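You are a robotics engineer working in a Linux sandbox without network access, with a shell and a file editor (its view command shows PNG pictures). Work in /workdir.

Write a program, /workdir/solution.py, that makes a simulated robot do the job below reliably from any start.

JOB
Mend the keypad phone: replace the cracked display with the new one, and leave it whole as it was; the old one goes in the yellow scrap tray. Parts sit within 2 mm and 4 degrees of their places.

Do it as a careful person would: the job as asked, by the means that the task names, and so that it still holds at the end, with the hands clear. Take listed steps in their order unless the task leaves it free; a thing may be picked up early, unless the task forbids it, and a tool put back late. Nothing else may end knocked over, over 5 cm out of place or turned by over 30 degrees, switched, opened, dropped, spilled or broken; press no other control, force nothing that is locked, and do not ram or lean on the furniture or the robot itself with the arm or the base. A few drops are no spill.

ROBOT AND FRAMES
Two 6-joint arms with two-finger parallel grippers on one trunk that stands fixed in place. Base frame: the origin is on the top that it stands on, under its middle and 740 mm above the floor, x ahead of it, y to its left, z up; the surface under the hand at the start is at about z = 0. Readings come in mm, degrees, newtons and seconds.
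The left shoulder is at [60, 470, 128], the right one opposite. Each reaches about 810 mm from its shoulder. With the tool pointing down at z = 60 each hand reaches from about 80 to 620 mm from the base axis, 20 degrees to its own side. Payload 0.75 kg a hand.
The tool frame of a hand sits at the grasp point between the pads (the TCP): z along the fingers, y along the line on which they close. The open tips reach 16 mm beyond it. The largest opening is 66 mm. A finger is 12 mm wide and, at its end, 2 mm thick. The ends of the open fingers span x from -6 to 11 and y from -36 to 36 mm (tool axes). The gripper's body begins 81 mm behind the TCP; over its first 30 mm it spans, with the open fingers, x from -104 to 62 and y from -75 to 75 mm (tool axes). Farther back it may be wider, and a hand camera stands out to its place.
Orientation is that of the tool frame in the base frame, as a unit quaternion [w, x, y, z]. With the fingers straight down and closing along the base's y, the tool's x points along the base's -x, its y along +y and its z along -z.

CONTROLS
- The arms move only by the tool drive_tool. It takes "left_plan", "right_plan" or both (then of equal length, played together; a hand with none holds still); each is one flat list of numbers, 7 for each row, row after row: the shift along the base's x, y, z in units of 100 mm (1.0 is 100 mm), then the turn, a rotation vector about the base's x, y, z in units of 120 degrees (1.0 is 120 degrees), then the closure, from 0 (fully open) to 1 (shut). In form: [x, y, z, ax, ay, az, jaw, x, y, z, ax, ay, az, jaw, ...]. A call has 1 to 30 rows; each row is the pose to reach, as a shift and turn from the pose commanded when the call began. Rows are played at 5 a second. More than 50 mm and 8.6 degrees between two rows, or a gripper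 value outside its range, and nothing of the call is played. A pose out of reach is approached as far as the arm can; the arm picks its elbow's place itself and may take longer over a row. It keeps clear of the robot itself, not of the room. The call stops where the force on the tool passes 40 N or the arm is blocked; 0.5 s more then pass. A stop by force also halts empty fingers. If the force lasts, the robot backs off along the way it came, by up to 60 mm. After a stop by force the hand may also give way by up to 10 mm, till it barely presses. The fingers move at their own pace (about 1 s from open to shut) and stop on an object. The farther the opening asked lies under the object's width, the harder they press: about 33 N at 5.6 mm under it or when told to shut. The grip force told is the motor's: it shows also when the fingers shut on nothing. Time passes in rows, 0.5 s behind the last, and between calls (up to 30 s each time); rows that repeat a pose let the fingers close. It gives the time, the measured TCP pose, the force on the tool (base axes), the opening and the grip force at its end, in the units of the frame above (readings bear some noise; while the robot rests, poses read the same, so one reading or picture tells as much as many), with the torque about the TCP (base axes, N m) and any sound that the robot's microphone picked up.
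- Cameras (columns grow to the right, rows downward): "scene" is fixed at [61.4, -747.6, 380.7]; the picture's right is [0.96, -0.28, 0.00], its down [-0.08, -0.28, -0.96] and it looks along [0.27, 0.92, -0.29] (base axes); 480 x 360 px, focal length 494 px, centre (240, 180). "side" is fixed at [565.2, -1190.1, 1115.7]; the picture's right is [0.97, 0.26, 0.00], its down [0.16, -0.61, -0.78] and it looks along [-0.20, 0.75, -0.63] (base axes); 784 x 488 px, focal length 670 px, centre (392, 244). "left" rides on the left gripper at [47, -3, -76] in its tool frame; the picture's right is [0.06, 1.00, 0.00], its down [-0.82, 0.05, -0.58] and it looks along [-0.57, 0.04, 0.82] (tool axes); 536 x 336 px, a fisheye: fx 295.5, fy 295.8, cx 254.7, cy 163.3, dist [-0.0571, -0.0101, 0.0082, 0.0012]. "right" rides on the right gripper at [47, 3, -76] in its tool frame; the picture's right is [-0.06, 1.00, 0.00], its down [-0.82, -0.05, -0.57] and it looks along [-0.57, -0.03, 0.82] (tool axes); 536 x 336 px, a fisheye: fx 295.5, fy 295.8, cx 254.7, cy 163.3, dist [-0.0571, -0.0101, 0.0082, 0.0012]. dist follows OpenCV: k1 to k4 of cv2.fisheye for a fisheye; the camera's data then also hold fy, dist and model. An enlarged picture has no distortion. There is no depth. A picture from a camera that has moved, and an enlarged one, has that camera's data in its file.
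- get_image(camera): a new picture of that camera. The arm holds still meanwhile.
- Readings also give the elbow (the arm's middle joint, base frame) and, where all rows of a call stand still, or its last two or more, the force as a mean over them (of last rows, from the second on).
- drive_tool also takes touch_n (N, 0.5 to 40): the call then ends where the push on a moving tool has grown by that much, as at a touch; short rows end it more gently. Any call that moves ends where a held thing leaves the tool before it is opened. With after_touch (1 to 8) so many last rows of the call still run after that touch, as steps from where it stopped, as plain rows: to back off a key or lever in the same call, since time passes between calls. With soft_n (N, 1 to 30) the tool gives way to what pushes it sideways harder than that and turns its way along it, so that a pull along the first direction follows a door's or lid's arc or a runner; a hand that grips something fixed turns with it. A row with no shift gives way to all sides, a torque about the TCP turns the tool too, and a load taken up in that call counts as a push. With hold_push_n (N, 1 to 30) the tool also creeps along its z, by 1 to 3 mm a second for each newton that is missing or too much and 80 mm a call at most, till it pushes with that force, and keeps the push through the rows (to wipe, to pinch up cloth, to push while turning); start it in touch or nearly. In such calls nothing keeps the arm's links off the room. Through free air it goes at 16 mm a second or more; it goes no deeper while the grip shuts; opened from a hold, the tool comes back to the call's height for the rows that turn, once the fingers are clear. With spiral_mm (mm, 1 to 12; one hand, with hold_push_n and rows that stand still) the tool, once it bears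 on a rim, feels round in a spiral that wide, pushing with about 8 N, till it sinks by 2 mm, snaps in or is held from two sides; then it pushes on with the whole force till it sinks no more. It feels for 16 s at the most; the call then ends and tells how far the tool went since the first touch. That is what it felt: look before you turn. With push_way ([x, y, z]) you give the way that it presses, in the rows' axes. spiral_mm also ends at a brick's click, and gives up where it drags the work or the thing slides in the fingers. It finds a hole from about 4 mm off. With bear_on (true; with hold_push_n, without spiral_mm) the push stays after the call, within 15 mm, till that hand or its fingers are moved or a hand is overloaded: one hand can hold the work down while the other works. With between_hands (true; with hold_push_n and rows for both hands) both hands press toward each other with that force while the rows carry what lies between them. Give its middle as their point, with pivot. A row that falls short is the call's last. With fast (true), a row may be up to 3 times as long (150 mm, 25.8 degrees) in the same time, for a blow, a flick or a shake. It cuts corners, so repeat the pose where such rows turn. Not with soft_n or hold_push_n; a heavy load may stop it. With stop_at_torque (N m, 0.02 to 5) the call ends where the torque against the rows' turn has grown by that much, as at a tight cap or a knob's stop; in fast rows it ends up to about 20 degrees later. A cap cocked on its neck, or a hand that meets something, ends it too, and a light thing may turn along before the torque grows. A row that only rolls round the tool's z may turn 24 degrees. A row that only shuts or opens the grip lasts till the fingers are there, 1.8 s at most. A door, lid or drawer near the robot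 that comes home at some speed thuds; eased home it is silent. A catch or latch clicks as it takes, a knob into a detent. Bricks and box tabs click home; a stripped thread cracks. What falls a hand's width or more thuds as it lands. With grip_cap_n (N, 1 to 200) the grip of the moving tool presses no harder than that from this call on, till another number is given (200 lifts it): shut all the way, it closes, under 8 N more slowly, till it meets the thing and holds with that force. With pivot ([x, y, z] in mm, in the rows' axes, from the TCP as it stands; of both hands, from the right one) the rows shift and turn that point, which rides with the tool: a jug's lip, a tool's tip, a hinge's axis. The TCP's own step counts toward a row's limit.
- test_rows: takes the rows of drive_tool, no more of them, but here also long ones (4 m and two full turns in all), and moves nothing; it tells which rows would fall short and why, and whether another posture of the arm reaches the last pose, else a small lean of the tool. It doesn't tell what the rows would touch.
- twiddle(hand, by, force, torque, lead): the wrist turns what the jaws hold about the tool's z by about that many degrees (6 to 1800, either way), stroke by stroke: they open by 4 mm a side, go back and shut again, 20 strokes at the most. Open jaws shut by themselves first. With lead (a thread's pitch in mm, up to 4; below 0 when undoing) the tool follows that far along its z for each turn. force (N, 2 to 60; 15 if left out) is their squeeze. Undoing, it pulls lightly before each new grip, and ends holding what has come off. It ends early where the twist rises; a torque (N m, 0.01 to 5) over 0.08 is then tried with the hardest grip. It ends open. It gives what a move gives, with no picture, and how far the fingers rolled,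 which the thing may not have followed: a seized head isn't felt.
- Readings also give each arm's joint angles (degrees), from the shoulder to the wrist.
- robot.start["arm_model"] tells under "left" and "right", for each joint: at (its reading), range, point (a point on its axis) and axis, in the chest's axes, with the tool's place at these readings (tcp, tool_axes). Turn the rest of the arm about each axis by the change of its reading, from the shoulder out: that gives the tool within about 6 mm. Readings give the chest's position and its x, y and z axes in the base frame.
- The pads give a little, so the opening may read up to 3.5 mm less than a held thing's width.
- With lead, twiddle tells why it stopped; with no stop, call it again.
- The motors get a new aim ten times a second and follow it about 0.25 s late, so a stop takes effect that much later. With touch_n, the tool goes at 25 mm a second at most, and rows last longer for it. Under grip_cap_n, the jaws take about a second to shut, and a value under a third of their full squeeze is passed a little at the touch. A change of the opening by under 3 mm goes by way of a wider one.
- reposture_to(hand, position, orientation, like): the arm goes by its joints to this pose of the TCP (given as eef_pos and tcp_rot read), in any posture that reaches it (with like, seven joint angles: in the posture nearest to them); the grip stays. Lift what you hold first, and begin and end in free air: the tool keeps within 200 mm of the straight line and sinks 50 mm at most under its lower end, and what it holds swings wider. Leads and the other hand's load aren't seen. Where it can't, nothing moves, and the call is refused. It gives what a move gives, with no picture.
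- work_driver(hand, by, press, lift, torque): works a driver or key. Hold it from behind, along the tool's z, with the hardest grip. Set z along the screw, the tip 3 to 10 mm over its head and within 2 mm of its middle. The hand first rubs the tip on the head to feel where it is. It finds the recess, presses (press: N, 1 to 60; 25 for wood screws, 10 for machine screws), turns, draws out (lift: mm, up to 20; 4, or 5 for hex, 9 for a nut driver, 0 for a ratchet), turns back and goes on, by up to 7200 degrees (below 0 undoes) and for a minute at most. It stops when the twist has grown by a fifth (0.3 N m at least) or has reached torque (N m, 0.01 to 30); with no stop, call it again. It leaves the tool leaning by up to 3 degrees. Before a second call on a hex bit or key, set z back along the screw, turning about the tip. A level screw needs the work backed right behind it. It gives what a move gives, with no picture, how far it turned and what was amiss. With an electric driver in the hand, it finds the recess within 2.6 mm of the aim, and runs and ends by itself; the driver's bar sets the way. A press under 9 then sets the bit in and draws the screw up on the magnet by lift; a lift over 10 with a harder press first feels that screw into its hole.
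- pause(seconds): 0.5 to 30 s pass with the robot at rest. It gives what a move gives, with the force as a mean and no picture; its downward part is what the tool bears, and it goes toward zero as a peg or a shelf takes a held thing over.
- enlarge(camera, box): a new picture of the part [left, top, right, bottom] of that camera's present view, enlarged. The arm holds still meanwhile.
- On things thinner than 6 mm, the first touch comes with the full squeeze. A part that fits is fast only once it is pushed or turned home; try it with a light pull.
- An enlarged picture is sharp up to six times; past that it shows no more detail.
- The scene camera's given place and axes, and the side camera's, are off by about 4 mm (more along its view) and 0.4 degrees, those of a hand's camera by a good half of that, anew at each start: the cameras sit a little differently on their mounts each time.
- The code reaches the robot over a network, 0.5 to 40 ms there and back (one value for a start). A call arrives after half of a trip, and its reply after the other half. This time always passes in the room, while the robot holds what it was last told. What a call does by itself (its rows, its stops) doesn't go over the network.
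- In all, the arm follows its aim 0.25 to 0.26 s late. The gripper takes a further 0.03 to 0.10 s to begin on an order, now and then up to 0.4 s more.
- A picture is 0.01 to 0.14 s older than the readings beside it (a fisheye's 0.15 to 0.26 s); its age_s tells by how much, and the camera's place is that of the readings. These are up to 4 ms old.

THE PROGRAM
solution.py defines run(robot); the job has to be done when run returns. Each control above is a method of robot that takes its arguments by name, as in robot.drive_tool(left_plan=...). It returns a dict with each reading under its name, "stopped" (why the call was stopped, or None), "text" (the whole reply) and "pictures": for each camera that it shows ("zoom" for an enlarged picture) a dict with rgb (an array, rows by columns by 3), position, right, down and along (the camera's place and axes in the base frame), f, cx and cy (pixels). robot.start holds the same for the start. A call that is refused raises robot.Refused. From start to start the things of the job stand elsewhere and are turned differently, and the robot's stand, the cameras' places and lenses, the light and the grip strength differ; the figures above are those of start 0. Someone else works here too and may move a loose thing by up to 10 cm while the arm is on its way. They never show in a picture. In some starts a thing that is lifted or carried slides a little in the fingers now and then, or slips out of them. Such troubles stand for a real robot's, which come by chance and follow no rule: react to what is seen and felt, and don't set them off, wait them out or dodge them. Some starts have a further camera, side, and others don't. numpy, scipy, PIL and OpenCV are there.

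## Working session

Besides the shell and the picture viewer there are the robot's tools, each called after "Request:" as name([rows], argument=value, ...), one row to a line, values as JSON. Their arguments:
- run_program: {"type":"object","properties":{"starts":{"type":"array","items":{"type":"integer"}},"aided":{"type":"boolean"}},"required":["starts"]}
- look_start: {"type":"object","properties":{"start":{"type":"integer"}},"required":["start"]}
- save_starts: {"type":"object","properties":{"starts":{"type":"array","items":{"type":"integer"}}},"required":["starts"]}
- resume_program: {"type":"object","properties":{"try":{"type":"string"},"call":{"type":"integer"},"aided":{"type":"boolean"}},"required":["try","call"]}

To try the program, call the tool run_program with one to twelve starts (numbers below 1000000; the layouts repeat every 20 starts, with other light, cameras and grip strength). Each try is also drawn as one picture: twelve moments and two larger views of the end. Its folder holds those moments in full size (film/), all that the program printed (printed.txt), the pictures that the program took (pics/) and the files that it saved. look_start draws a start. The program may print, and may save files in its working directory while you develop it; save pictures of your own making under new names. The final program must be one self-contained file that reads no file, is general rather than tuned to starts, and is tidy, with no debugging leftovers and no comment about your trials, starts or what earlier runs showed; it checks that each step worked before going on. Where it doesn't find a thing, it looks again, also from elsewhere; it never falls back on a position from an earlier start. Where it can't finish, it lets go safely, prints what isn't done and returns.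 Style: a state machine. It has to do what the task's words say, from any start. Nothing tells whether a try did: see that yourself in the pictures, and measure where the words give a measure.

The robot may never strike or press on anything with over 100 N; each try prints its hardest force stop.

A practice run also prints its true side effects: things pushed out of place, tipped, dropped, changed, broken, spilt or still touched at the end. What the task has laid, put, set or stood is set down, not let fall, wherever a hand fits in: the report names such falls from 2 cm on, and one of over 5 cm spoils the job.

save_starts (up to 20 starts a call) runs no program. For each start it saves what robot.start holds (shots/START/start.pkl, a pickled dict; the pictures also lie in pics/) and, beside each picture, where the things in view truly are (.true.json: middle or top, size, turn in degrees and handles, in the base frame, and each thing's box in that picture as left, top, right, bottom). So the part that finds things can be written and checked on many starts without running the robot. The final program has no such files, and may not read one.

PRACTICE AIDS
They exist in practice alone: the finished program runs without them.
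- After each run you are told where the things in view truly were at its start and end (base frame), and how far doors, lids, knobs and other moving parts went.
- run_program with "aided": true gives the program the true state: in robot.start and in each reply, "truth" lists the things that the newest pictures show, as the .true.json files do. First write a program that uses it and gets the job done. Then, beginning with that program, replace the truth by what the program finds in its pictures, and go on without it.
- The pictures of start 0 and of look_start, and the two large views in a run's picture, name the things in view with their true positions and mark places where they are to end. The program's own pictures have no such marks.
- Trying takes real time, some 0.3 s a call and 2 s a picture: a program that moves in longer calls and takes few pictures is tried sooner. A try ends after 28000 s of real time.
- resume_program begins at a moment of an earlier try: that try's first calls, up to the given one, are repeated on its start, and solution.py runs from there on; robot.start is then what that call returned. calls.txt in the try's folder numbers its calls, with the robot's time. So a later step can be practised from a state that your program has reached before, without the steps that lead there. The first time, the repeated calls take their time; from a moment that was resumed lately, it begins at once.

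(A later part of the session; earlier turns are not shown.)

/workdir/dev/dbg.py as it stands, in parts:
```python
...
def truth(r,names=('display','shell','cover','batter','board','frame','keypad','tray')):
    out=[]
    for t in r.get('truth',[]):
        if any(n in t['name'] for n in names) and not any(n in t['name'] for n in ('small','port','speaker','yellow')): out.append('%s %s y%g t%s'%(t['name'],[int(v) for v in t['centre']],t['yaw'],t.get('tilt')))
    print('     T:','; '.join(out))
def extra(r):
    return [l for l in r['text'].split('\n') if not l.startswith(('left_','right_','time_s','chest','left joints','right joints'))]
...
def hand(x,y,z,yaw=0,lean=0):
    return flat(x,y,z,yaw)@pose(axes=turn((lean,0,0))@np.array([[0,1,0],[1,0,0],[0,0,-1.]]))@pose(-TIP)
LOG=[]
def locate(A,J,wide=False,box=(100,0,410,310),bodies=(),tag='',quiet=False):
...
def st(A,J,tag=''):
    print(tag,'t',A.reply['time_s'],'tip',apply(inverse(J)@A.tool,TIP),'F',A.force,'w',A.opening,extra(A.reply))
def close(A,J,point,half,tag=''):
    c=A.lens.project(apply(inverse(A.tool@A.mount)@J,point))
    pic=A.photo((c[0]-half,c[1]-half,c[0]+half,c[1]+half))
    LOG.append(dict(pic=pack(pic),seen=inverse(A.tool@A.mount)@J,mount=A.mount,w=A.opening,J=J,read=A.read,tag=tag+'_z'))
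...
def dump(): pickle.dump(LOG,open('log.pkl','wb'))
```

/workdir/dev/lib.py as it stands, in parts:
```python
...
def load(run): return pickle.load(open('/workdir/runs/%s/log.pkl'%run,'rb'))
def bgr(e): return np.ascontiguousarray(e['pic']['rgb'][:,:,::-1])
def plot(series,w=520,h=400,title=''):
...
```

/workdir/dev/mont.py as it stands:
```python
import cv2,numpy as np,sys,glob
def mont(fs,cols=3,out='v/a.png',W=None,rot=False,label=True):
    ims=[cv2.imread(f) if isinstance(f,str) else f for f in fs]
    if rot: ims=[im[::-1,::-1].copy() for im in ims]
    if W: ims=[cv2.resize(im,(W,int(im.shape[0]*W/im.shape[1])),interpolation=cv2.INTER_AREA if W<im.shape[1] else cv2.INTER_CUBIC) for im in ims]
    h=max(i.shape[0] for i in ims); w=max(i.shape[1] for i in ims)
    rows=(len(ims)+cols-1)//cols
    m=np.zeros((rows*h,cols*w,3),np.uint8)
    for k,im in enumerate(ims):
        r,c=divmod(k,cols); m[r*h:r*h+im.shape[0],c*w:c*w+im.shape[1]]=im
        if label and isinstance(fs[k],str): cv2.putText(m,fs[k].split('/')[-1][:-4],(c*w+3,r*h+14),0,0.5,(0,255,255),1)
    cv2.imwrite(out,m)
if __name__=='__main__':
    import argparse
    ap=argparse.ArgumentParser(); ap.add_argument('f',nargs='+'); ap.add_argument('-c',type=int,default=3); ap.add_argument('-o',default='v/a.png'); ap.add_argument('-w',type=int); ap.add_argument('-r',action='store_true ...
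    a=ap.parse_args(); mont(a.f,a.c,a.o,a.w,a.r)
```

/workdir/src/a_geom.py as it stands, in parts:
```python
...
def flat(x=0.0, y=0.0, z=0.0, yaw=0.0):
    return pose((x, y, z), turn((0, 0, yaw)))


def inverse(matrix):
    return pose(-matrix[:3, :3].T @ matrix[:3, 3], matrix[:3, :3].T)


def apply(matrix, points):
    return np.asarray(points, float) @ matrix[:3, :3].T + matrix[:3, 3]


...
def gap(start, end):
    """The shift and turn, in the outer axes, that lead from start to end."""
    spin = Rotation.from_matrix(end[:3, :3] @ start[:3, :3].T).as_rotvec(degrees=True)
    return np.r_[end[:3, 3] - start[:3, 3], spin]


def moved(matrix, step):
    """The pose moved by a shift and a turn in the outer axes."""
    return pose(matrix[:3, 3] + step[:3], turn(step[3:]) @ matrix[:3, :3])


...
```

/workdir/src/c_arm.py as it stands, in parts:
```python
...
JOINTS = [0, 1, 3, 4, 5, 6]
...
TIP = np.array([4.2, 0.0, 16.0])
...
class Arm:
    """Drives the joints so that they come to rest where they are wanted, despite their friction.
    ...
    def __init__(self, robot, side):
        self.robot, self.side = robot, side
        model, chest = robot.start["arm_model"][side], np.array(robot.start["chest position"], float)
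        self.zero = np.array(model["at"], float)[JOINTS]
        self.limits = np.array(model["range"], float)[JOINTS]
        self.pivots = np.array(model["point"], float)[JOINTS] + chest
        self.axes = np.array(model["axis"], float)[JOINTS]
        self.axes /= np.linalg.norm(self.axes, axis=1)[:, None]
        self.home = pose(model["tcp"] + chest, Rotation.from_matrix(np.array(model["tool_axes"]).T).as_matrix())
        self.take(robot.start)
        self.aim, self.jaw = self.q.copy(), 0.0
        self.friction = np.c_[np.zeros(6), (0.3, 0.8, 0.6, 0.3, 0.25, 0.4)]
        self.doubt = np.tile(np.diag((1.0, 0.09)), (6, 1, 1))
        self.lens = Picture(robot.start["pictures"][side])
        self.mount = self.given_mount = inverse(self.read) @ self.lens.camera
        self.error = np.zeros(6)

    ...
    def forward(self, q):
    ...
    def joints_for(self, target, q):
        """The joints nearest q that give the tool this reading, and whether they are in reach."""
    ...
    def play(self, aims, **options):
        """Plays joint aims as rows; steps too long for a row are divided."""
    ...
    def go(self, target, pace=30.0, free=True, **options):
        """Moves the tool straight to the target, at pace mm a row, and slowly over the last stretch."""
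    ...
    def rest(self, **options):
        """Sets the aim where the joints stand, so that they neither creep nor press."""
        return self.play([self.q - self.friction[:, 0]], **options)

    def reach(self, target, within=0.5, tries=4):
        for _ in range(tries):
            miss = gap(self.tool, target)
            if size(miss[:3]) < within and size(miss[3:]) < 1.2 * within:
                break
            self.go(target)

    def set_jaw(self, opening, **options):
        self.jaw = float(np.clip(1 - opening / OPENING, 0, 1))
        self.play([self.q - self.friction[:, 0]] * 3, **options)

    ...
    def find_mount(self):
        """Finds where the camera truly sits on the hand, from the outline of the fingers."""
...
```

View /workdir/v/a.png

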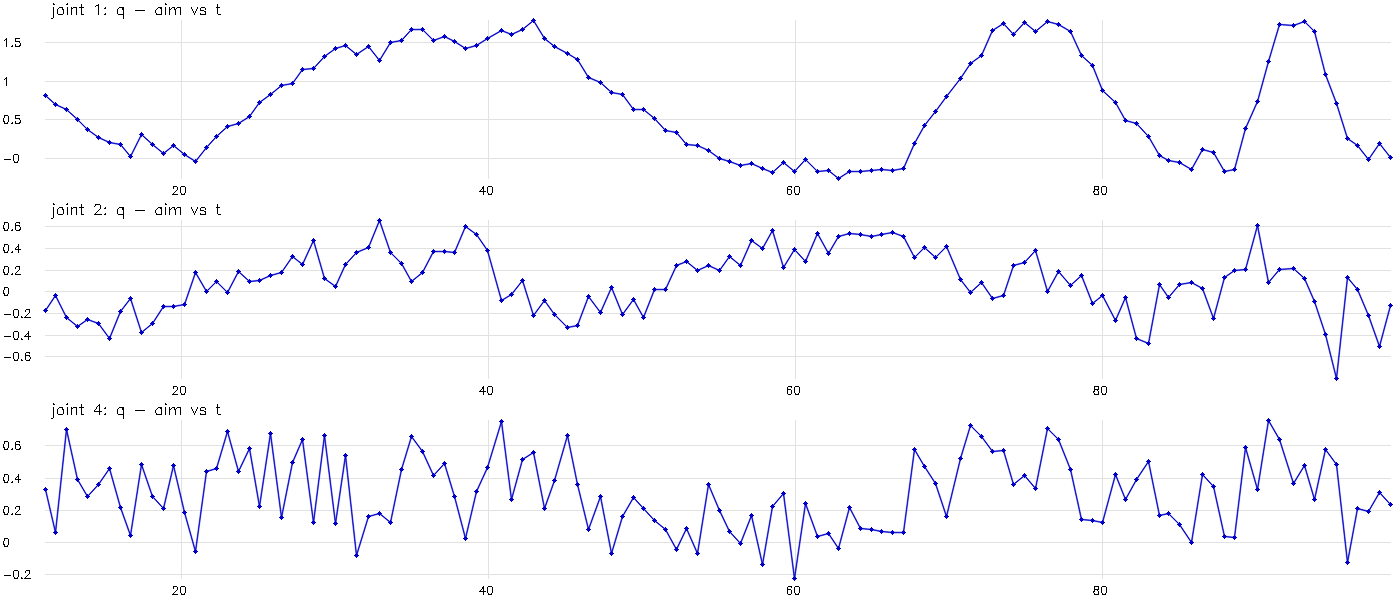

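```bash
cd /workdir; cat > dev/exp3.py <<'E'
def run(robot):
    L=Arm(robot,'left'); R=Arm(robot,'right')
    C=[t['centre'] for t in robot.start['truth'] if t['name']=='battery cover'][0]; J=flat(C[0],C[1],0)
    R.go(moved(R.read,np.r_[np.array([250,-330,250])-R.read[:3,3],0,0,0]))
    L.go(J@hand(0,100,150)); L.find_mount(); L.go(J@hand(0,55,75)); L.rest(); locate(L,J,True)
    a0=L.aim.copy(); amp=np.array([.7,1.5,1.3,.9,.9,1.0]); out=[]
    u=np.r_[np.linspace(0,1,11),[1]*2,np.linspace(1,-1,21)[1:],np.linspace(-1,1,21)[1:]]
    for v in u:
        L.play([a0+v*amp*np.array([1,1,1,1,1,1])])
        rd=L.read.copy(); raw=np.array(L.reply['left_joint angles'])[JOINTS]; q=L.q.copy()
        pic,f=locate(L,J,quiet=True)
        true=J@inverse(f.seen)@inverse(L.mount)
        out.append(dict(t=L.reply['time_s'],aim=L.aim.copy(),raw=raw,q=q,qpic=L.q.copy(),read=rd,readpic=L.read.copy(),true=true,qtrue=L.joints_for(true,q)[0],fk=L.forward(raw)[0]))
    pickle.dump(out,open('log2.pkl','wb')); dump()
E
cat src/a_geom.py src/b_vision.py src/c_arm.py dev/dbg.py dev/exp3.py > solution.py
```

```text
(no output)
```

Request:
run_program(starts=[0], aided=true)

```text
start 0: the program ran to its end; ended at 50 s after 112 calls; force stops 0; side effects: none; picture: runs/016_start0/film.png
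truly, at the start (base frame, mm): new display middle [233.0, 170.0, 14.0], turned -90.0 degrees; front shell middle [263.0, -20.0, 24.0], turned -90.0 degrees; battery cover middle [263.0, -20.0, 29.0], turned -90.0 degrees; yellow scrap tray top [368.0, 195.0, 4.0], turned 90.0 degrees; scrap tray middle [368.0, 195.0, 12.0], turned -90.0 degrees; leaflet middle [580.0, -48.0, 133.0], turned -86.0 degrees; wide camera middle [335.0, -435.0, 15.0], turned -90.0 degrees; loudspeaker middle [279.0, -435.0, 15.0], turned -90.0 degrees; card reader middle [391.0, -435.0, 15.0], turned -90.0 degrees; headphone socket middle [223.0, -435.0, 16.0], turned -90.0 degrees; zoom camera middle [335.0, -493.0, 15.0], turned -90.0 degrees; camera bezel middle [391.0, -493.0, 15.0], turned -90.0 degrees; vibration motor middle [279.0, -493.0, 15.0], turned -90.0 degrees; small parts board middle [316.0, -493.0, 7.0], turned -90.0 degrees
truly, at the end (base frame, mm): new display middle [233.0, 170.0, 14.0], turned -90.0 degrees; front shell middle [263.0, -20.0, 24.0], turned -90.0 degrees; battery cover middle [263.0, -20.0, 29.0], turned -90.0 degrees; yellow scrap tray top [368.0, 195.0, 4.0], turned 90.0 degrees; scrap tray middle [368.0, 195.0, 12.0], turned -90.0 degrees; headphone socket middle [223.0, -435.0, 16.0], turned -90.0 degrees; loudspeaker middle [279.0, -435.0, 15.0], turned -90.0 degrees; wide camera middle [335.0, -435.0, 15.0], turned -90.0 degrees; earpiece middle [223.0, -493.0, 15.0], turned -90.0 degrees; vibration motor middle [279.0, -493.0, 15.0], turned -90.0 degrees; card reader middle [391.0, -435.0, 15.0], turned -90.0 degrees; zoom camera middle [335.0, -493.0, 15.0], turned -90.0 degrees; small parts board middle [316.0, -493.0, 7.0], turned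 -90.0 degrees; camera bezel middle [391.0, -493.0, 15.0], turned -90.0 degrees; selfie camera middle [223.0, -551.0, 15.0], turned -90.0 degrees; port board middle [279.0, -551.0, 15.0], turned -90.0 degrees
jig  139 0.88 spread [0.07 0.08 0.12 0.17 0.64 0.04] err [ 1.73  0.96 -1.53  0.42  1.1   1.23] tip [-3.9  56.1  73.98]
```

```bash
cd /workdir; python3 - <<'E'
exec(open('dev/lib.py').read())
o=pickle.load(open('runs/016_start0/log2.pkl','rb'))
g=lambda k:np.array([e[k] for e in o])
aim=g('aim')
c=lambda a:a-a.mean(0)
mont([plot([(aim[:,j],c(g(k))[:,j]) for k in ('raw','q','qtrue')],title='joint %d: raw(blue) ik(red) camera(green)'%j) for j in range(6)],3)
for a,b in [('read','true'),('read','fk'),('fk','true'),('read','readpic')]:
    d=np.array([gap(e[a],e[b]) for e in o]); print(a,b,'sd',d.std(0),'diff sd',np.diff(d,axis=0).std(0)/2**.5)
E
```

```text
read true sd [0.63 0.46 0.67 0.14 0.11 0.07] diff sd [0.49 0.39 0.41 0.11 0.08 0.06]
read fk sd [0.3  0.23 0.3  0.06 0.05 0.06] diff sd [0.24 0.21 0.26 0.07 0.05 0.06]
fk true sd [0.6  0.45 0.65 0.13 0.1  0.07] diff sd [0.48 0.4  0.45 0.11 0.07 0.06]
read readpic sd [0.18 0.12 0.18 0.05 0.04 0.05] diff sd [0.14 0.13 0.16 0.05 0.04 0.05]
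```

View /workdir/v/a.png

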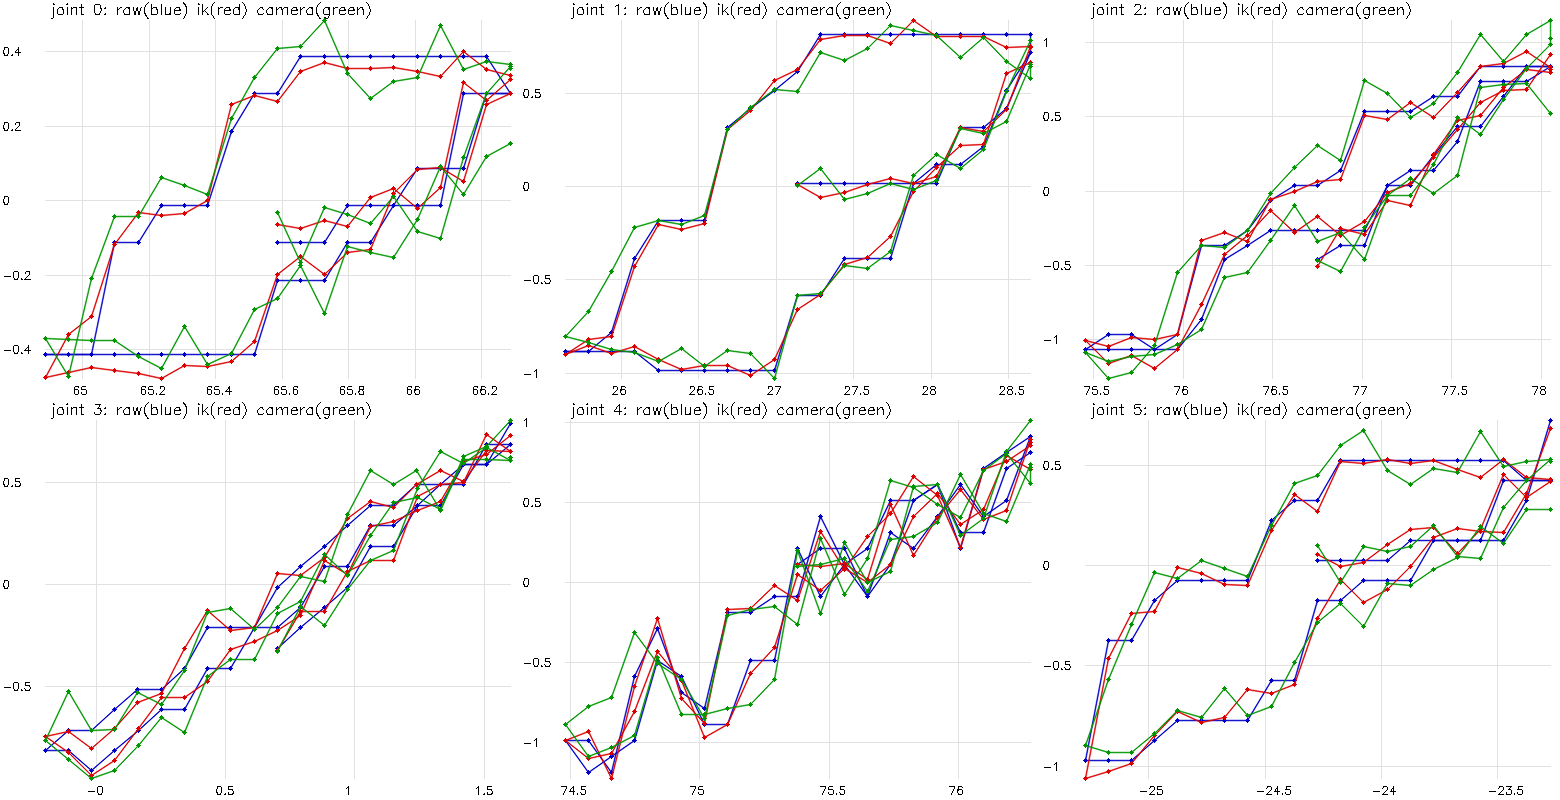

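```bash
cd /workdir; python3 - <<'E'
exec(open('dev/lib.py').read())
log=load('014_start0')
def crop(i,x0,y0,w=180,h=150,s=3,g=.5):
    im=bgr(log[i])[::-1,::-1][y0:y0+h,x0:x0+w].astype(np.float32)/255
    im=cv2.resize(im,None,fx=s,fy=s,interpolation=cv2.INTER_CUBIC)
    return (np.clip(np.clip(im*1.6,0,1)**g,0,1)*255).astype(np.uint8)
mont([crop(5,10,280),crop(5,356,330),crop(6,90,190),crop(22,120,270),crop(21,0,250),crop(23,340,260),crop(21,90,80),crop(23,280,80),crop(7,40,60)],3)
E
```

```text
(no output)
```

View /workdir/v/a.png

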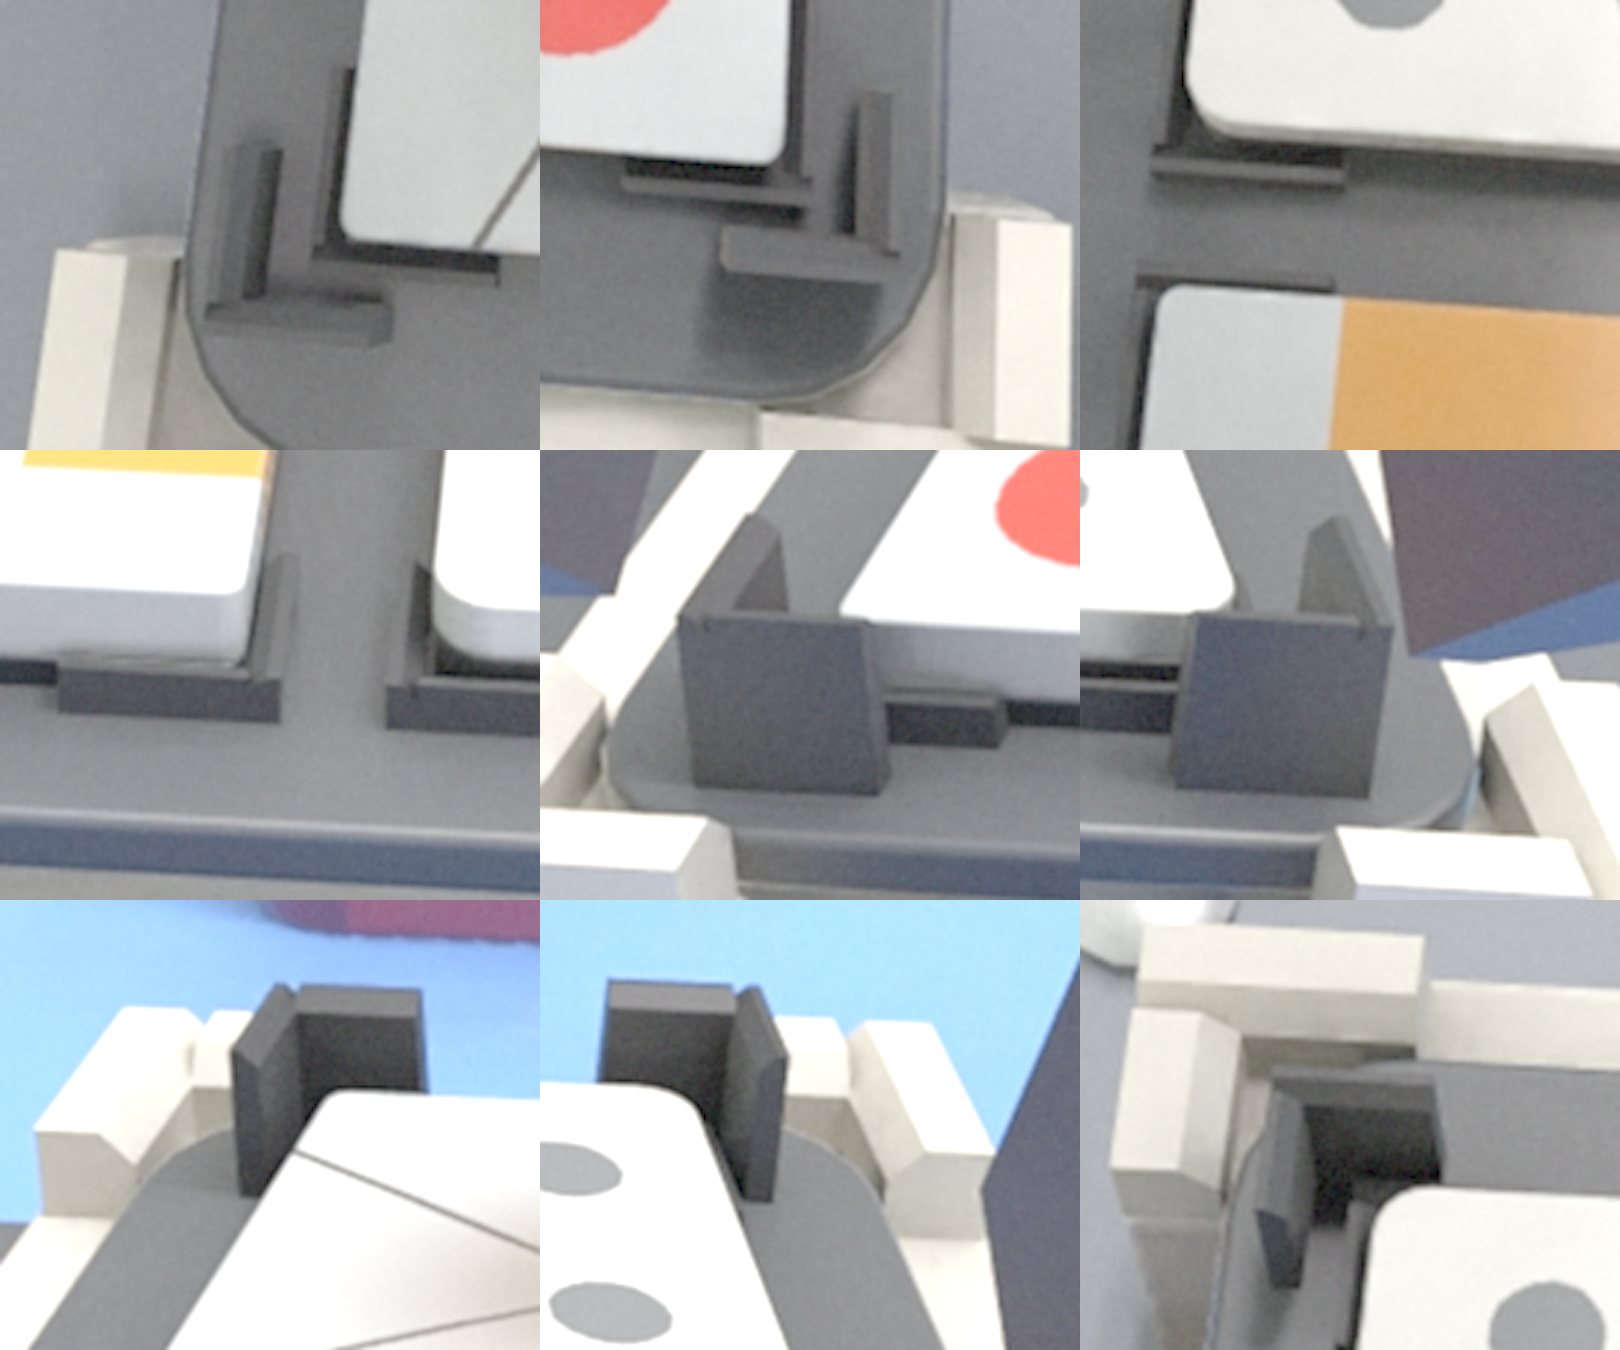

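```bash
cd /workdir; cat > dev/exp2.py <<'E'
def T(robot): truth(robot.enlarge(camera='left',box=[100,0,410,310]),('batter','board','shell'))
def down(L,J,x,y,z0,z1,step=2):
    a=L.aim.copy(); q0=L.joints_for(moved(J@hand(x,y,z0),-L.error),L.q)[0]
    for z in np.arange(z0-step,z1-.1,-step):
        q=L.joints_for(moved(J@hand(x,y,z),-L.error),L.q)[0]
        L.play([a+q-q0]*2); st(L,J,' press %g'%z)
def run(robot):
    L=Arm(robot,'left'); R=Arm(robot,'right')
    C=[t['centre'] for t in robot.start['truth'] if t['name']=='battery cover'][0]; J=flat(C[0],C[1],0)
    R.go(moved(R.read,np.r_[np.array([250,-330,250])-R.read[:3,3],0,0,0]))
    L.go(J@hand(0,100,150)); m0=L.mount; print('mount',L.find_mount(),gap(m0,L.mount))
    L.go(J@hand(0,60,90)); locate(L,J,True)
    L.go(J@hand(0,0,50)); locate(L,J); L.reach(J@hand(0,0,27))
    L.set_jaw(0,grip_cap_n=30); st(L,J,'grip')
    L.go(J@hand(0,0,55),pace=4,free=False); st(L,J,'up')
    L.go(J@hand(110,20,55)); L.go(J@hand(110,20,12)); L.go(J@hand(110,20,3),pace=2,free=False); st(L,J)
    L.set_jaw(66); L.go(J@hand(110,20,80),pace=10); L.go(J@hand(0,60,90)); locate(L,J); L.set_jaw(46)
    L.go(J@hand(0,-20,55)); locate(L,J); L.reach(J@hand(0,-20,40)); L.go(J@hand(0,-20,30.5),pace=2); st(L,J)
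    L.set_jaw(0,grip_cap_n=15); st(L,J,'grip battery'); 
    L.go(J@hand(0,-20,42),pace=2,free=False); st(L,J,'up'); T(robot)
    L.go(J@hand(-80,-20,42)); L.go(J@hand(-80,-20,-1),pace=3,free=False); L.set_jaw(50); L.go(J@hand(-80,-20,55)); 
    L.go(J@hand(0,60,70)); locate(L,J); close(L,J,(0,-18,30),60); close(L,J,(0,-40,30),40)
    L.go(J@hand(0,-18,55)); locate(L,J); L.reach(J@hand(0,-18,40)); L.go(J@hand(0,-18,28.3),pace=2); st(L,J)
    L.set_jaw(0,grip_cap_n=15); st(L,J,'grip frame'); z=apply(inverse(J)@L.tool,TIP)
    L.go(J@hand(0,-18,40),pace=2,free=False); st(L,J,'up'); T(robot)
    L.go(J@hand(0,-18,52)); T(robot)
    L.go(J@hand(z[0],z[1],z[2]+2),pace=3); st(L,J,'hover')
    down(L,J,z[0],z[1],z[2]+2,z[2]-24,2); T(robot)
    L.go(J@hand(0,-18,40),pace=2,free=False); st(L,J,'up'); T(robot)
    dump()
E
cat src/a_geom.py src/b_vision.py src/c_arm.py dev/dbg.py dev/exp2.py > solution.py
```

```text
(no output)
```

Request:
run_program(starts=[0], aided=true)

```text
start 0: the program ran to its end; ended at 84 s after 68 calls; force stops 0; side effects: none; picture: runs/017_start0/film.png
truly, at the start (base frame, mm): new display middle [233.0, 170.0, 14.0], turned -90.0 degrees; front shell middle [263.0, -20.0, 24.0], turned -90.0 degrees; battery cover middle [263.0, -20.0, 29.0], turned -90.0 degrees; yellow scrap tray top [368.0, 195.0, 4.0], turned 90.0 degrees; scrap tray middle [368.0, 195.0, 12.0], turned -90.0 degrees; leaflet middle [580.0, -48.0, 133.0], turned -86.0 degrees; wide camera middle [335.0, -435.0, 15.0], turned -90.0 degrees; loudspeaker middle [279.0, -435.0, 15.0], turned -90.0 degrees; card reader middle [391.0, -435.0, 15.0], turned -90.0 degrees; headphone socket middle [223.0, -435.0, 16.0], turned -90.0 degrees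; zoom camera middle [335.0, -493.0, 15.0], turned -90.0 degrees; camera bezel middle [391.0, -493.0, 15.0], turned -90.0 degrees; vibration motor middle [279.0, -493.0, 15.0], turned -90.0 degrees; small parts board middle [316.0, -493.0, 7.0], turned -90.0 degrees
truly, at the end (base frame, mm): new display middle [233.0, 170.0, 14.0], turned -90.0 degrees; keypad middle [263.0, -45.0, 24.0], turned -90.0 degrees; circuit board middle [263.0, -20.0, 29.0], turned -90.0 degrees; block battery middle [183.0, -41.0, 3.0], turned -90.0 degrees; front shell middle [263.0, -20.0, 24.0], turned -90.0 degrees; battery frame middle [253.0, -33.0, 30.0], turned -101.0 degrees; battery cover middle [372.0, 0.0, 7.0], turned -90.0 degrees; yellow scrap tray top [368.0, 195.0, 4.0], turned 90.0 degrees; headphone socket middle [223.0, -435.0, 16.0], turned -90.0 degrees; loudspeaker middle [279.0, -435.0, 15.0], turned -90.0 degrees; scrap tray middle [368.0, 195.0, 12.0], turned -90.0 degrees; wide camera middle [335.0, -435.0, 15.0], turned -90.0 degrees; earpiece middle [223.0, -493.0, 15.0], turned -90.0 degrees; vibration motor middle [279.0, -493.0, 15.0], turned -90.0 degrees; card reader middle [391.0, -435.0, 15.0], turned -90.0 degrees; zoom camera middle [335.0, -493.0, 15.0], turned -90.0 degrees
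263, -20, 29] y-90 t0; block battery [263, -40, 33] y-90 t0; front shell [263, -20, 24] y-90 t0; battery frame [263, -38, 30] y-90 t0; battery cover [372, 0, 7] y-90 t0
jig  125 0.82 spread [0.07 0.08 0.12 0.14 0.54 0.04] err [ 0.65  0.85 -1.66  0.35  1.21  1.33] tip [ 1.09 57.6  74.12]
jig  62 1.00 spread [0.11 0.63 0.13 0.2  0.87 0.06] err [ 0.97  1.83 -1.42  0.45  1.11  1.13] tip [ -0.93 -14.52  52.54]
 t 63.5 tip [  1.05 -20.68  31.93] F [-0.5 -0.5  1.9] w 50.2 []
grip frame t 64.7 tip [  1.38 -22.3   34.7 ] F [ 0.1 -1.9 -0.5] w 28.8 []
up t 66.2 tip [  0.83 -18.08  38.58] F [ 0.9 -0.9 -1.8] w 0.0 []
     T: circuit board [263, -20, 29] y-90 t0; block battery [183, -41, 3] y-90 t0; front shell [263, -20, 24] y-90 t0; battery frame [248, -34, 29] y-95 t0; battery cover [372, 0, 7] y-90 t0
     T: circuit board [263, -20, 29] y-90 t0; block battery [183, -41, 3] y-90 t0; front shell [263, -20, 24] y-90 t0; battery frame [248, -34, 29] y-95 t0; battery cover [372, 0, 7] y-90 t0
hover t 69.7 tip [  2.15 -23.54  39.44] F [-0.9  1.4  0.8] w 0.0 []
 press 34.7006 t 70.5 tip [  2.45 -24.04  38.64] F [0.4 1.  1.1] w 0.0 []
 press 32.7006 t 71.5 tip [  2.47 -24.61  37.32] F [ 0.3 -0.2  1.1] w 0.0 []
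 press 30.7006 t 72.4 tip [  2.45 -24.18  34.83] F [ 1.3 -0.3  1.1] w 0.0 []
 press 28.7006 t 73.3 tip [  2.45 -24.48  33.63] F [ 1.5 -0.4  1.8] w 0.0 []
 press 26.7006 t 74.2 tip [  2.45 -24.98  31.23] F [-0.4  0.2  0.7] w 0.0 []
 press 24.7006 t 75.1 tip [  2.57 -25.11  31.02] F [1.2 0.2 3.1] w 0.0 []
 press 22.7006 t 76.0 tip [  2.9  -25.83  30.72] F [0.6 0.8 3.8] w 0.0 []
 press 20.7006 t 76.9 tip [  3.72 -26.2   30.5 ] F [-1.9  1.3 11.9] w 0.0 []
 press 18.7006 t 77.8 tip [  4.26 -26.84  30.69] F [ 0.6 -0.4  8.5] w 0.0 []
 press 16.7006 t 78.7 tip [  4.78 -27.35  30.66] F [-0.2  1.9 13.8] w 0.0 []
 press 14.7006 t 79.6 tip [  5.11 -27.58  30.46] F [0.9 0.5 9.6] w 0.0 []
 press 12.7006 t 80.5 tip [  5.45 -27.92  30.45] F [-0.9  3.8 16.3] w 0.0 []
 press 10.7006 t 81.4 tip [  6.08 -28.39  30.44] F [-0.8  3.5 18.6] w 0.0 []
     T: circuit board [263, -20, 30] y-90 t2; block battery [183, -41, 3] y-90 t0; front shell [263, -20, 24] y-90 t0; battery frame [253, -35, 30] y-101 t2; battery cover [372, 0, 7] y-90 t0
up t 83.8 tip [ -0.37 -19.02  39.07] F [ 3.4 -6.6 -1.3] w 0.0 []
     T: circuit board [263, -20, 29] y-90 t0; block battery [183, -41, 3] y-90 t0; front shell [263, -20, 24] y-90 t0; battery frame [253, -33, 30] y-101 t0; battery cover [372, 0, 7] y-90 t0
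```

```bash
cd /workdir; cut -c1-250 runs/017_start0/printed.txt | grep -v '^jig'
```

```text
mount True [-4.25 -0.82  1.79 -0.05 -0.45 -0.36]
grip t 17.7 tip [ 0.85 -1.34 27.93] F [ 1.3 -2.   0.1] w 46.8 []
up t 20.2 tip [-1.67 -0.36 52.88] F [ 0.9 -1.6 -2. ] w 46.8 ['heard: pop']
 t 25.9 tip [109.53  19.43   5.25] F [-1.8  3.8  4. ] w 46.8 []
 t 41.2 tip [ -0.8  -17.82  27.56] F [-2.4  4.2  0.4] w 45.8 []
grip battery t 42.4 tip [  0.84 -18.11  27.34] F [ 1.4 -2.9 -0.5] w 39.8 []
up t 43.6 tip [  0.71 -19.58  32.12] F [-0.6  0.9  0.4] w 33.3 ['stopped in row 4 (left hand): the held thing left the tool; the commanded pose is now the measured one']
     T: circuit board [263, -20, 29] y-90 t0; block battery [263, -40, 33] y-90 t0; front shell [263, -20, 24] y-90 t0; battery frame [263, -38, 30] y-90 t0; battery cover [372, 0, 7] y-90 t0
 t 63.5 tip [  1.05 -20.68  31.93] F [-0.5 -0.5  1.9] w 50.2 []
grip frame t 64.7 tip [  1.38 -22.3   34.7 ] F [ 0.1 -1.9 -0.5] w 28.8 []
up t 66.2 tip [  0.83 -18.08  38.58] F [ 0.9 -0.9 -1.8] w 0.0 []
     T: circuit board [263, -20, 29] y-90 t0; block battery [183, -41, 3] y-90 t0; front shell [263, -20, 24] y-90 t0; battery frame [248, -34, 29] y-95 t0; battery cover [372, 0, 7] y-90 t0
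     T: circuit board [263, -20, 29] y-90 t0; block battery [183, -41, 3] y-90 t0; front shell [263, -20, 24] y-90 t0; battery frame [248, -34, 29] y-95 t0; battery cover [372, 0, 7] y-90 t0
hover t 69.7 tip [  2.15 -23.54  39.44] F [-0.9  1.4  0.8] w 0.0 []
 press 34.7006 t 70.5 tip [  2.45 -24.04  38.64] F [0.4 1.  1.1] w 0.0 []
 press 32.7006 t 71.5 tip [  2.47 -24.61  37.32] F [ 0.3 -0.2  1.1] w 0.0 []
 press 30.7006 t 72.4 tip [  2.45 -24.18  34.83] F [ 1.3 -0.3  1.1] w 0.0 []
 press 28.7006 t 73.3 tip [  2.45 -24.48  33.63] F [ 1.5 -0.4  1.8] w 0.0 []
 press 26.7006 t 74.2 tip [  2.45 -24.98  31.23] F [-0.4  0.2  0.7] w 0.0 []
 press 24.7006 t 75.1 tip [  2.57 -25.11  31.02] F [1.2 0.2 3.1] w 0.0 []
 press 22.7006 t 76.0 tip [  2.9  -25.83  30.72] F [0.6 0.8 3.8] w 0.0 []
 press 20.7006 t 76.9 tip [  3.72 -26.2   30.5 ] F [-1.9  1.3 11.9] w 0.0 []
 press 18.7006 t 77.8 tip [  4.26 -26.84  30.69] F [ 0.6 -0.4  8.5] w 0.0 []
 press 16.7006 t 78.7 tip [  4.78 -27.35  30.66] F [-0.2  1.9 13.8] w 0.0 []
 press 14.7006 t 79.6 tip [  5.11 -27.58  30.46] F [0.9 0.5 9.6] w 0.0 []
 press 12.7006 t 80.5 tip [  5.45 -27.92  30.45] F [-0.9  3.8 16.3] w 0.0 []
 press 10.7006 t 81.4 tip [  6.08 -28.39  30.44] F [-0.8  3.5 18.6] w 0.0 []
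     T: circuit board [263, -20, 30] y-90 t2; block battery [183, -41, 3] y-90 t0; front shell [263, -20, 24] y-90 t0; battery frame [253, -35, 30] y-101 t2; battery cover [372, 0, 7] y-90 t0
up t 83.8 tip [ -0.37 -19.02  39.07] F [ 3.4 -6.6 -1.3] w 0.0 []
     T: circuit board [263, -20, 29] y-90 t0; block battery [183, -41, 3] y-90 t0; front shell [263, -20, 24] y-90 t0; battery frame [253, -33, 30] y-101 t0; battery cover [372, 0, 7] y-90 t0
```

```bash
cd /workdir; python3 - <<'E'
exec(open('dev/lib.py').read())
log=load('017_start0')
mont([bgr(e) for e in log[-4:]]+['runs/017_start0/pics/'+sorted(os.listdir('runs/017_start0/pics'))[k] for k in (-15,-5)],3,rot=True,W=450)
E
sed -n 20,50p runs/017_start0/calls.txt | tr '\n' ';'
```

```text
20 32.1 s enlarge;21 33.2 s drive_tool;22 35.3 s drive_tool;23 35.3 s enlarge;24 36.8 s drive_tool;25 37.7 s drive_tool;26 38.6 s drive_tool;27 39.7 s drive_tool;28 41.2 s drive_tool;29 42.4 s drive_tool;30 43.6 s drive_tool;31 43.6 s enlarge;32 45.8 s drive_tool;33 49.3 s drive_tool;34 50.4 s drive_tool;35 52.3 s drive_tool;36 54.6 s drive_tool;37 54.6 s enlarge;38 54.7 s enlarge;39 54.7 s enlarge;40 56.8 s drive_tool;41 56.8 s enlarge;42 58.4 s drive_tool;43 59.3 s drive_tool;44 60.5 s drive_tool;45 61.4 s drive_tool;46 63.5 s drive_tool;47 64.7 s drive_tool;48 66.2 s drive_tool;49 66.2 s enlarge;50 67.7 s drive_tool;
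```

View /workdir/v/a.png

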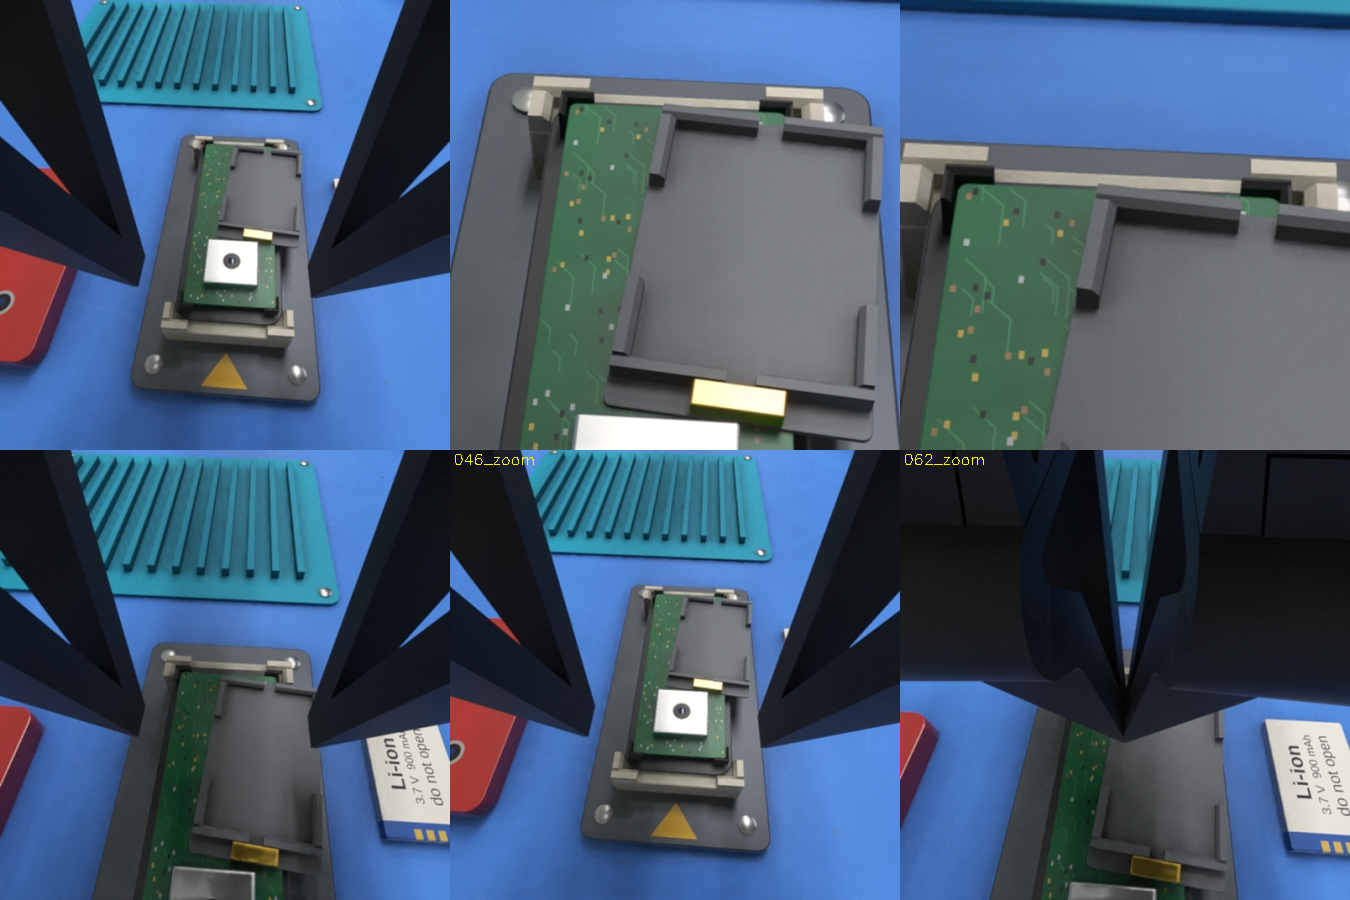

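```bash
cd /workdir; sed -i 's/(0.3, 0.8, 0.6, 0.3, 0.25, 0.4)\]/(0.32, 0.78, 0.3, 0.08, 0.04, 0.37)]/; s/np.diag((1.0, 0.09))/np.diag((1.0, 0.01))/' src/c_arm.py
cat >> dev/dbg.py <<'E'
MOVES=[]
_play=Arm.play
def _logged(self,aims,**o):
    r=_play(self,aims,**o)
    x=extra(self.reply)
    if x: print('   >>',self.reply['time_s'],x)
    if self.side=='left': MOVES.append(dict(t=self.reply['time_s'],aim=self.aim.copy(),q=self.q.copy(),F=self.force,T=np.array(self.reply['left_torque']),Jac=self.forward(self.q)[1],fr=self.friction.copy(),x=x,read=self.read.copy()))
    return r
Arm.play=_logged
def dump(): pickle.dump(LOG,open('log.pkl','wb')); pickle.dump(MOVES,open('moves.pkl','wb'))
E
cat > dev/exp2.py <<'E'
def T(robot): truth(robot.enlarge(camera='left',box=[100,0,410,310]),('batter','board','shell'))
def down(L,J,x,y,z0,z1,step=2):
    a=L.aim.copy(); q0=L.joints_for(moved(J@hand(x,y,z0),-L.error),L.q)[0]
    for z in np.arange(z0-step,z1-.1,-step):
        q=L.joints_for(moved(J@hand(x,y,z),-L.error),L.q)[0]
        L.play([a+q-q0]*3); st(L,J,' press %g'%z)
def exact(L,J,x,y,z,tol=.7):
    for k in range(8):
        L.go(J@hand(x,y,z+14)); L.go(J@hand(x,y,z)); d=apply(inverse(J)@L.tool,TIP)-(x,y,z); print('exact',d)
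        if np.abs(d).max()<tol: break
def run(robot):
    L=Arm(robot,'left'); R=Arm(robot,'right')
    C=[t['centre'] for t in robot.start['truth'] if t['name']=='battery cover'][0]; J=flat(C[0],C[1],0)
    R.go(moved(R.read,np.r_[np.array([250,-330,250])-R.read[:3,3],0,0,0]))
    L.go(J@hand(0,100,150)); m0=L.mount; print('mount',L.find_mount(),gap(m0,L.mount))
    L.go(J@hand(0,60,90)); locate(L,J,True)
    L.go(J@hand(0,0,50)); locate(L,J); exact(L,J,0,0,27,1.2)
    L.set_jaw(0,grip_cap_n=30); st(L,J,'grip')
    L.go(J@hand(0,0,55),pace=4,free=False); st(L,J,'up')
    L.go(J@hand(110,20,55)); L.go(J@hand(110,20,12)); L.go(J@hand(110,20,3),pace=2,free=False); st(L,J)
    L.set_jaw(66); L.go(J@hand(110,20,80),pace=10); L.go(J@hand(0,60,90)); locate(L,J); L.set_jaw(48)
    L.go(J@hand(0,-20,55)); locate(L,J); exact(L,J,0,-20,30.8); st(L,J)
    L.set_jaw(0,grip_cap_n=25); st(L,J,'grip battery'); 
    L.go(J@hand(0,-20,44),pace=3,free=False); st(L,J,'up'); T(robot)
    L.go(J@hand(-80,-20,44)); L.go(J@hand(-80,-20,-1),pace=3,free=False); L.set_jaw(50); L.go(J@hand(-80,-20,55)); 
    L.go(J@hand(0,60,70)); locate(L,J)
    L.go(J@hand(0,5,55)); locate(L,J); exact(L,J,0,3,28.9); st(L,J)
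    L.set_jaw(0,grip_cap_n=25); st(L,J,'grip frame'); z=apply(inverse(J)@L.tool,TIP)
    L.go(J@hand(z[0],z[1],40),pace=3,free=False); st(L,J,'up'); T(robot)
    exact(L,J,z[0],z[1],z[2]+2.5,.6); st(L,J,'hover')
    down(L,J,z[0],z[1],z[2]+2.5,z[2]-20,2); T(robot)
    L.go(J@hand(z[0],z[1],40),pace=3,free=False); st(L,J,'up'); T(robot)
    dump()
E
cat src/a_geom.py src/b_vision.py src/c_arm.py dev/dbg.py dev/exp2.py > solution.py
```

```text
(no output)
```

Request:
run_program(starts=[0], aided=true)

```text
start 0: the program ran to its end; ended at 101 s after 73 calls; force stops 0; side effects: kp frame is still touched; picture: runs/018_start0/film.png
truly, at the start (base frame, mm): new display middle [233.0, 170.0, 14.0], turned -90.0 degrees; front shell middle [263.0, -20.0, 24.0], turned -90.0 degrees; battery cover middle [263.0, -20.0, 29.0], turned -90.0 degrees; yellow scrap tray top [368.0, 195.0, 4.0], turned 90.0 degrees; scrap tray middle [368.0, 195.0, 12.0], turned -90.0 degrees; leaflet middle [580.0, -48.0, 133.0], turned -86.0 degrees; wide camera middle [335.0, -435.0, 15.0], turned -90.0 degrees; loudspeaker middle [279.0, -435.0, 15.0], turned -90.0 degrees; card reader middle [391.0, -435.0, 15.0], turned -90.0 degrees; headphone socket middle [223.0, -435.0, 16.0], turned -90.0 degrees; zoom camera middle [335.0, -493.0, 15.0], turned -90.0 degrees; camera bezel middle [391.0, -493.0, 15.0], turned -90.0 degrees; vibration motor middle [279.0, -493.0, 15.0], turned -90.0 degrees; small parts board middle [316.0, -493.0, 7.0], turned -90.0 degrees
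truly, at the end (base frame, mm): new display middle [233.0, 170.0, 14.0], turned -90.0 degrees; circuit board middle [263.0, -20.0, 29.0], turned -90.0 degrees; block battery middle [262.0, -38.0, 43.0], turned -89.0 degrees; front shell middle [263.0, -20.0, 24.0], turned -90.0 degrees; battery frame middle [262.0, -36.0, 41.0], turned -89.0 degrees; battery cover middle [373.0, -1.0, 7.0], turned -90.0 degrees; yellow scrap tray top [368.0, 195.0, 4.0], turned 90.0 degrees; scrap tray middle [368.0, 195.0, 12.0], turned -90.0 degrees; headphone socket middle [223.0, -435.0, 16.0], turned -90.0 degrees; loudspeaker middle [279.0, -435.0, 15.0], turned -90.0 degrees; wide camera middle [335.0, -435.0, 15.0], turned -90.0 degrees; earpiece middle [223.0, -493.0, 15.0], turned -90.0 degrees; vibration motor middle [279.0, -493.0, 15.0], turned -90.0 degrees; card reader middle [391.0, -435.0, 15.0], turned -90.0 degrees; zoom camera middle [335.0, -493.0, 15.0], turned -90.0 degrees; small parts board middle [316.0, -493.0, 7.0], turned -90.0 degrees
0.7  0.8] w 7.6 ['stopped in row 6 (left hand): the held thing left the tool; the commanded pose is now the measured one']
     T: circuit board [263, -20, 29] y-90 t0; block battery [263, -40, 31] y-90 t0; front shell [263, -20, 24] y-90 t0; battery frame [263, -38, 30] y-90 t0; battery cover [373, -1, 7] y-90 t0
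jig  133 0.86 spread [0.06 0.09 0.12 0.13 0.53 0.04] err [ 0.64  0.55 -1.79  0.36  1.2   1.32] tip [-0.94 58.13 73.93]
jig  78 1.00 spread [0.11 0.71 0.11 0.15 0.83 0.04] err [ 1.06  1.74 -1.48  0.44  1.12  1.24] tip [-0.22  8.29 51.23]
exact [-0.61 -0.03 -0.77]
exact [ 0.16 -0.87  1.32]
exact [-0.62 -0.29  0.01]
 t 81.5 tip [-0.62  2.71 28.91] F [ 0.4 -0.8  1.2] w 49.9 []
   >> 82.6 ['heard: pop']
grip frame t 82.6 tip [-0.12  3.15 28.52] F [-0.2  0.5  0.2] w 39.1 ['heard: pop']
up t 84.3 tip [ 0.28  3.35 38.72] F [-0.9 -1.2 -2.7] w 39.1 []
     T: circuit board [263, -20, 29] y-90 t0; block battery [262, -39, 41] y-89 t0; front shell [263, -20, 24] y-90 t0; battery frame [262, -37, 40] y-89 t0; battery cover [373, -1, 7] y-90 t0
exact [0.52 0.08 0.09]
hover t 87.2 tip [ 0.4   3.23 31.12] F [ 0.7 -0.7  0.7] w 39.1 []
 press 29.0215 t 88.3 tip [ 0.2   2.73 29.72] F [-0.4 -0.4  2.3] w 39.1 []
   >> 89.4 ['heard: snap']
 press 27.0215 t 89.4 tip [ 0.62  2.71 28.61] F [ 1.  -3.4  8. ] w 39.1 ['heard: snap']
 press 25.0215 t 90.5 tip [ 0.52  2.81 28.51] F [ 1.1 -1.4 10.4] w 39.1 []
 press 23.0215 t 91.6 tip [ 0.52  2.81 28.51] F [ 1.1 -0.8 10.5] w 39.1 []
 press 21.0215 t 92.7 tip [ 0.57  2.76 28.4 ] F [ 0.9  0.  12.9] w 39.1 []
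 press 19.0215 t 93.8 tip [ 0.57  2.76 28.3 ] F [-0.6  2.7 12.5] w 39.1 []
 press 17.0215 t 94.9 tip [ 0.57  2.66 28.1 ] F [-1.9  3.3 14.3] w 39.1 []
 press 15.0215 t 96.0 tip [ 0.77  2.67 27.88] F [-1.1  4.  15.8] w 39.1 []
 press 13.0215 t 97.2 tip [ 0.77  2.57 27.88] F [-2.4  7.1 18.1] w 39.1 []
 press 11.0215 t 98.2 tip [ 0.81  2.67 27.78] F [-2.1  6.  19.5] w 39.1 []
 press 9.02154 t 99.4 tip [ 0.82  2.63 27.76] F [-3.   7.5 21.3] w 39.1 []
     T: circuit board [263, -20, 29] y-90 t0; block battery [263, -40, 31] y-89 t0; front shell [263, -20, 24] y-90 t0; battery frame [263, -38, 30] y-89 t0; battery cover [373, -1, 7] y-90 t0
   >> 101.1 ['heard: pop']
up t 101.1 tip [ 0.25  4.96 40.15] F [ 0.2  0.4 -1.8] w 39.1 ['heard: pop']
     T: circuit board [263, -20, 29] y-90 t0; block battery [262, -38, 43] y-89 t1; front shell [263, -20, 24] y-90 t0; battery frame [262, -36, 41] y-89 t1; battery cover [373, -1, 7] y-90 t0
```

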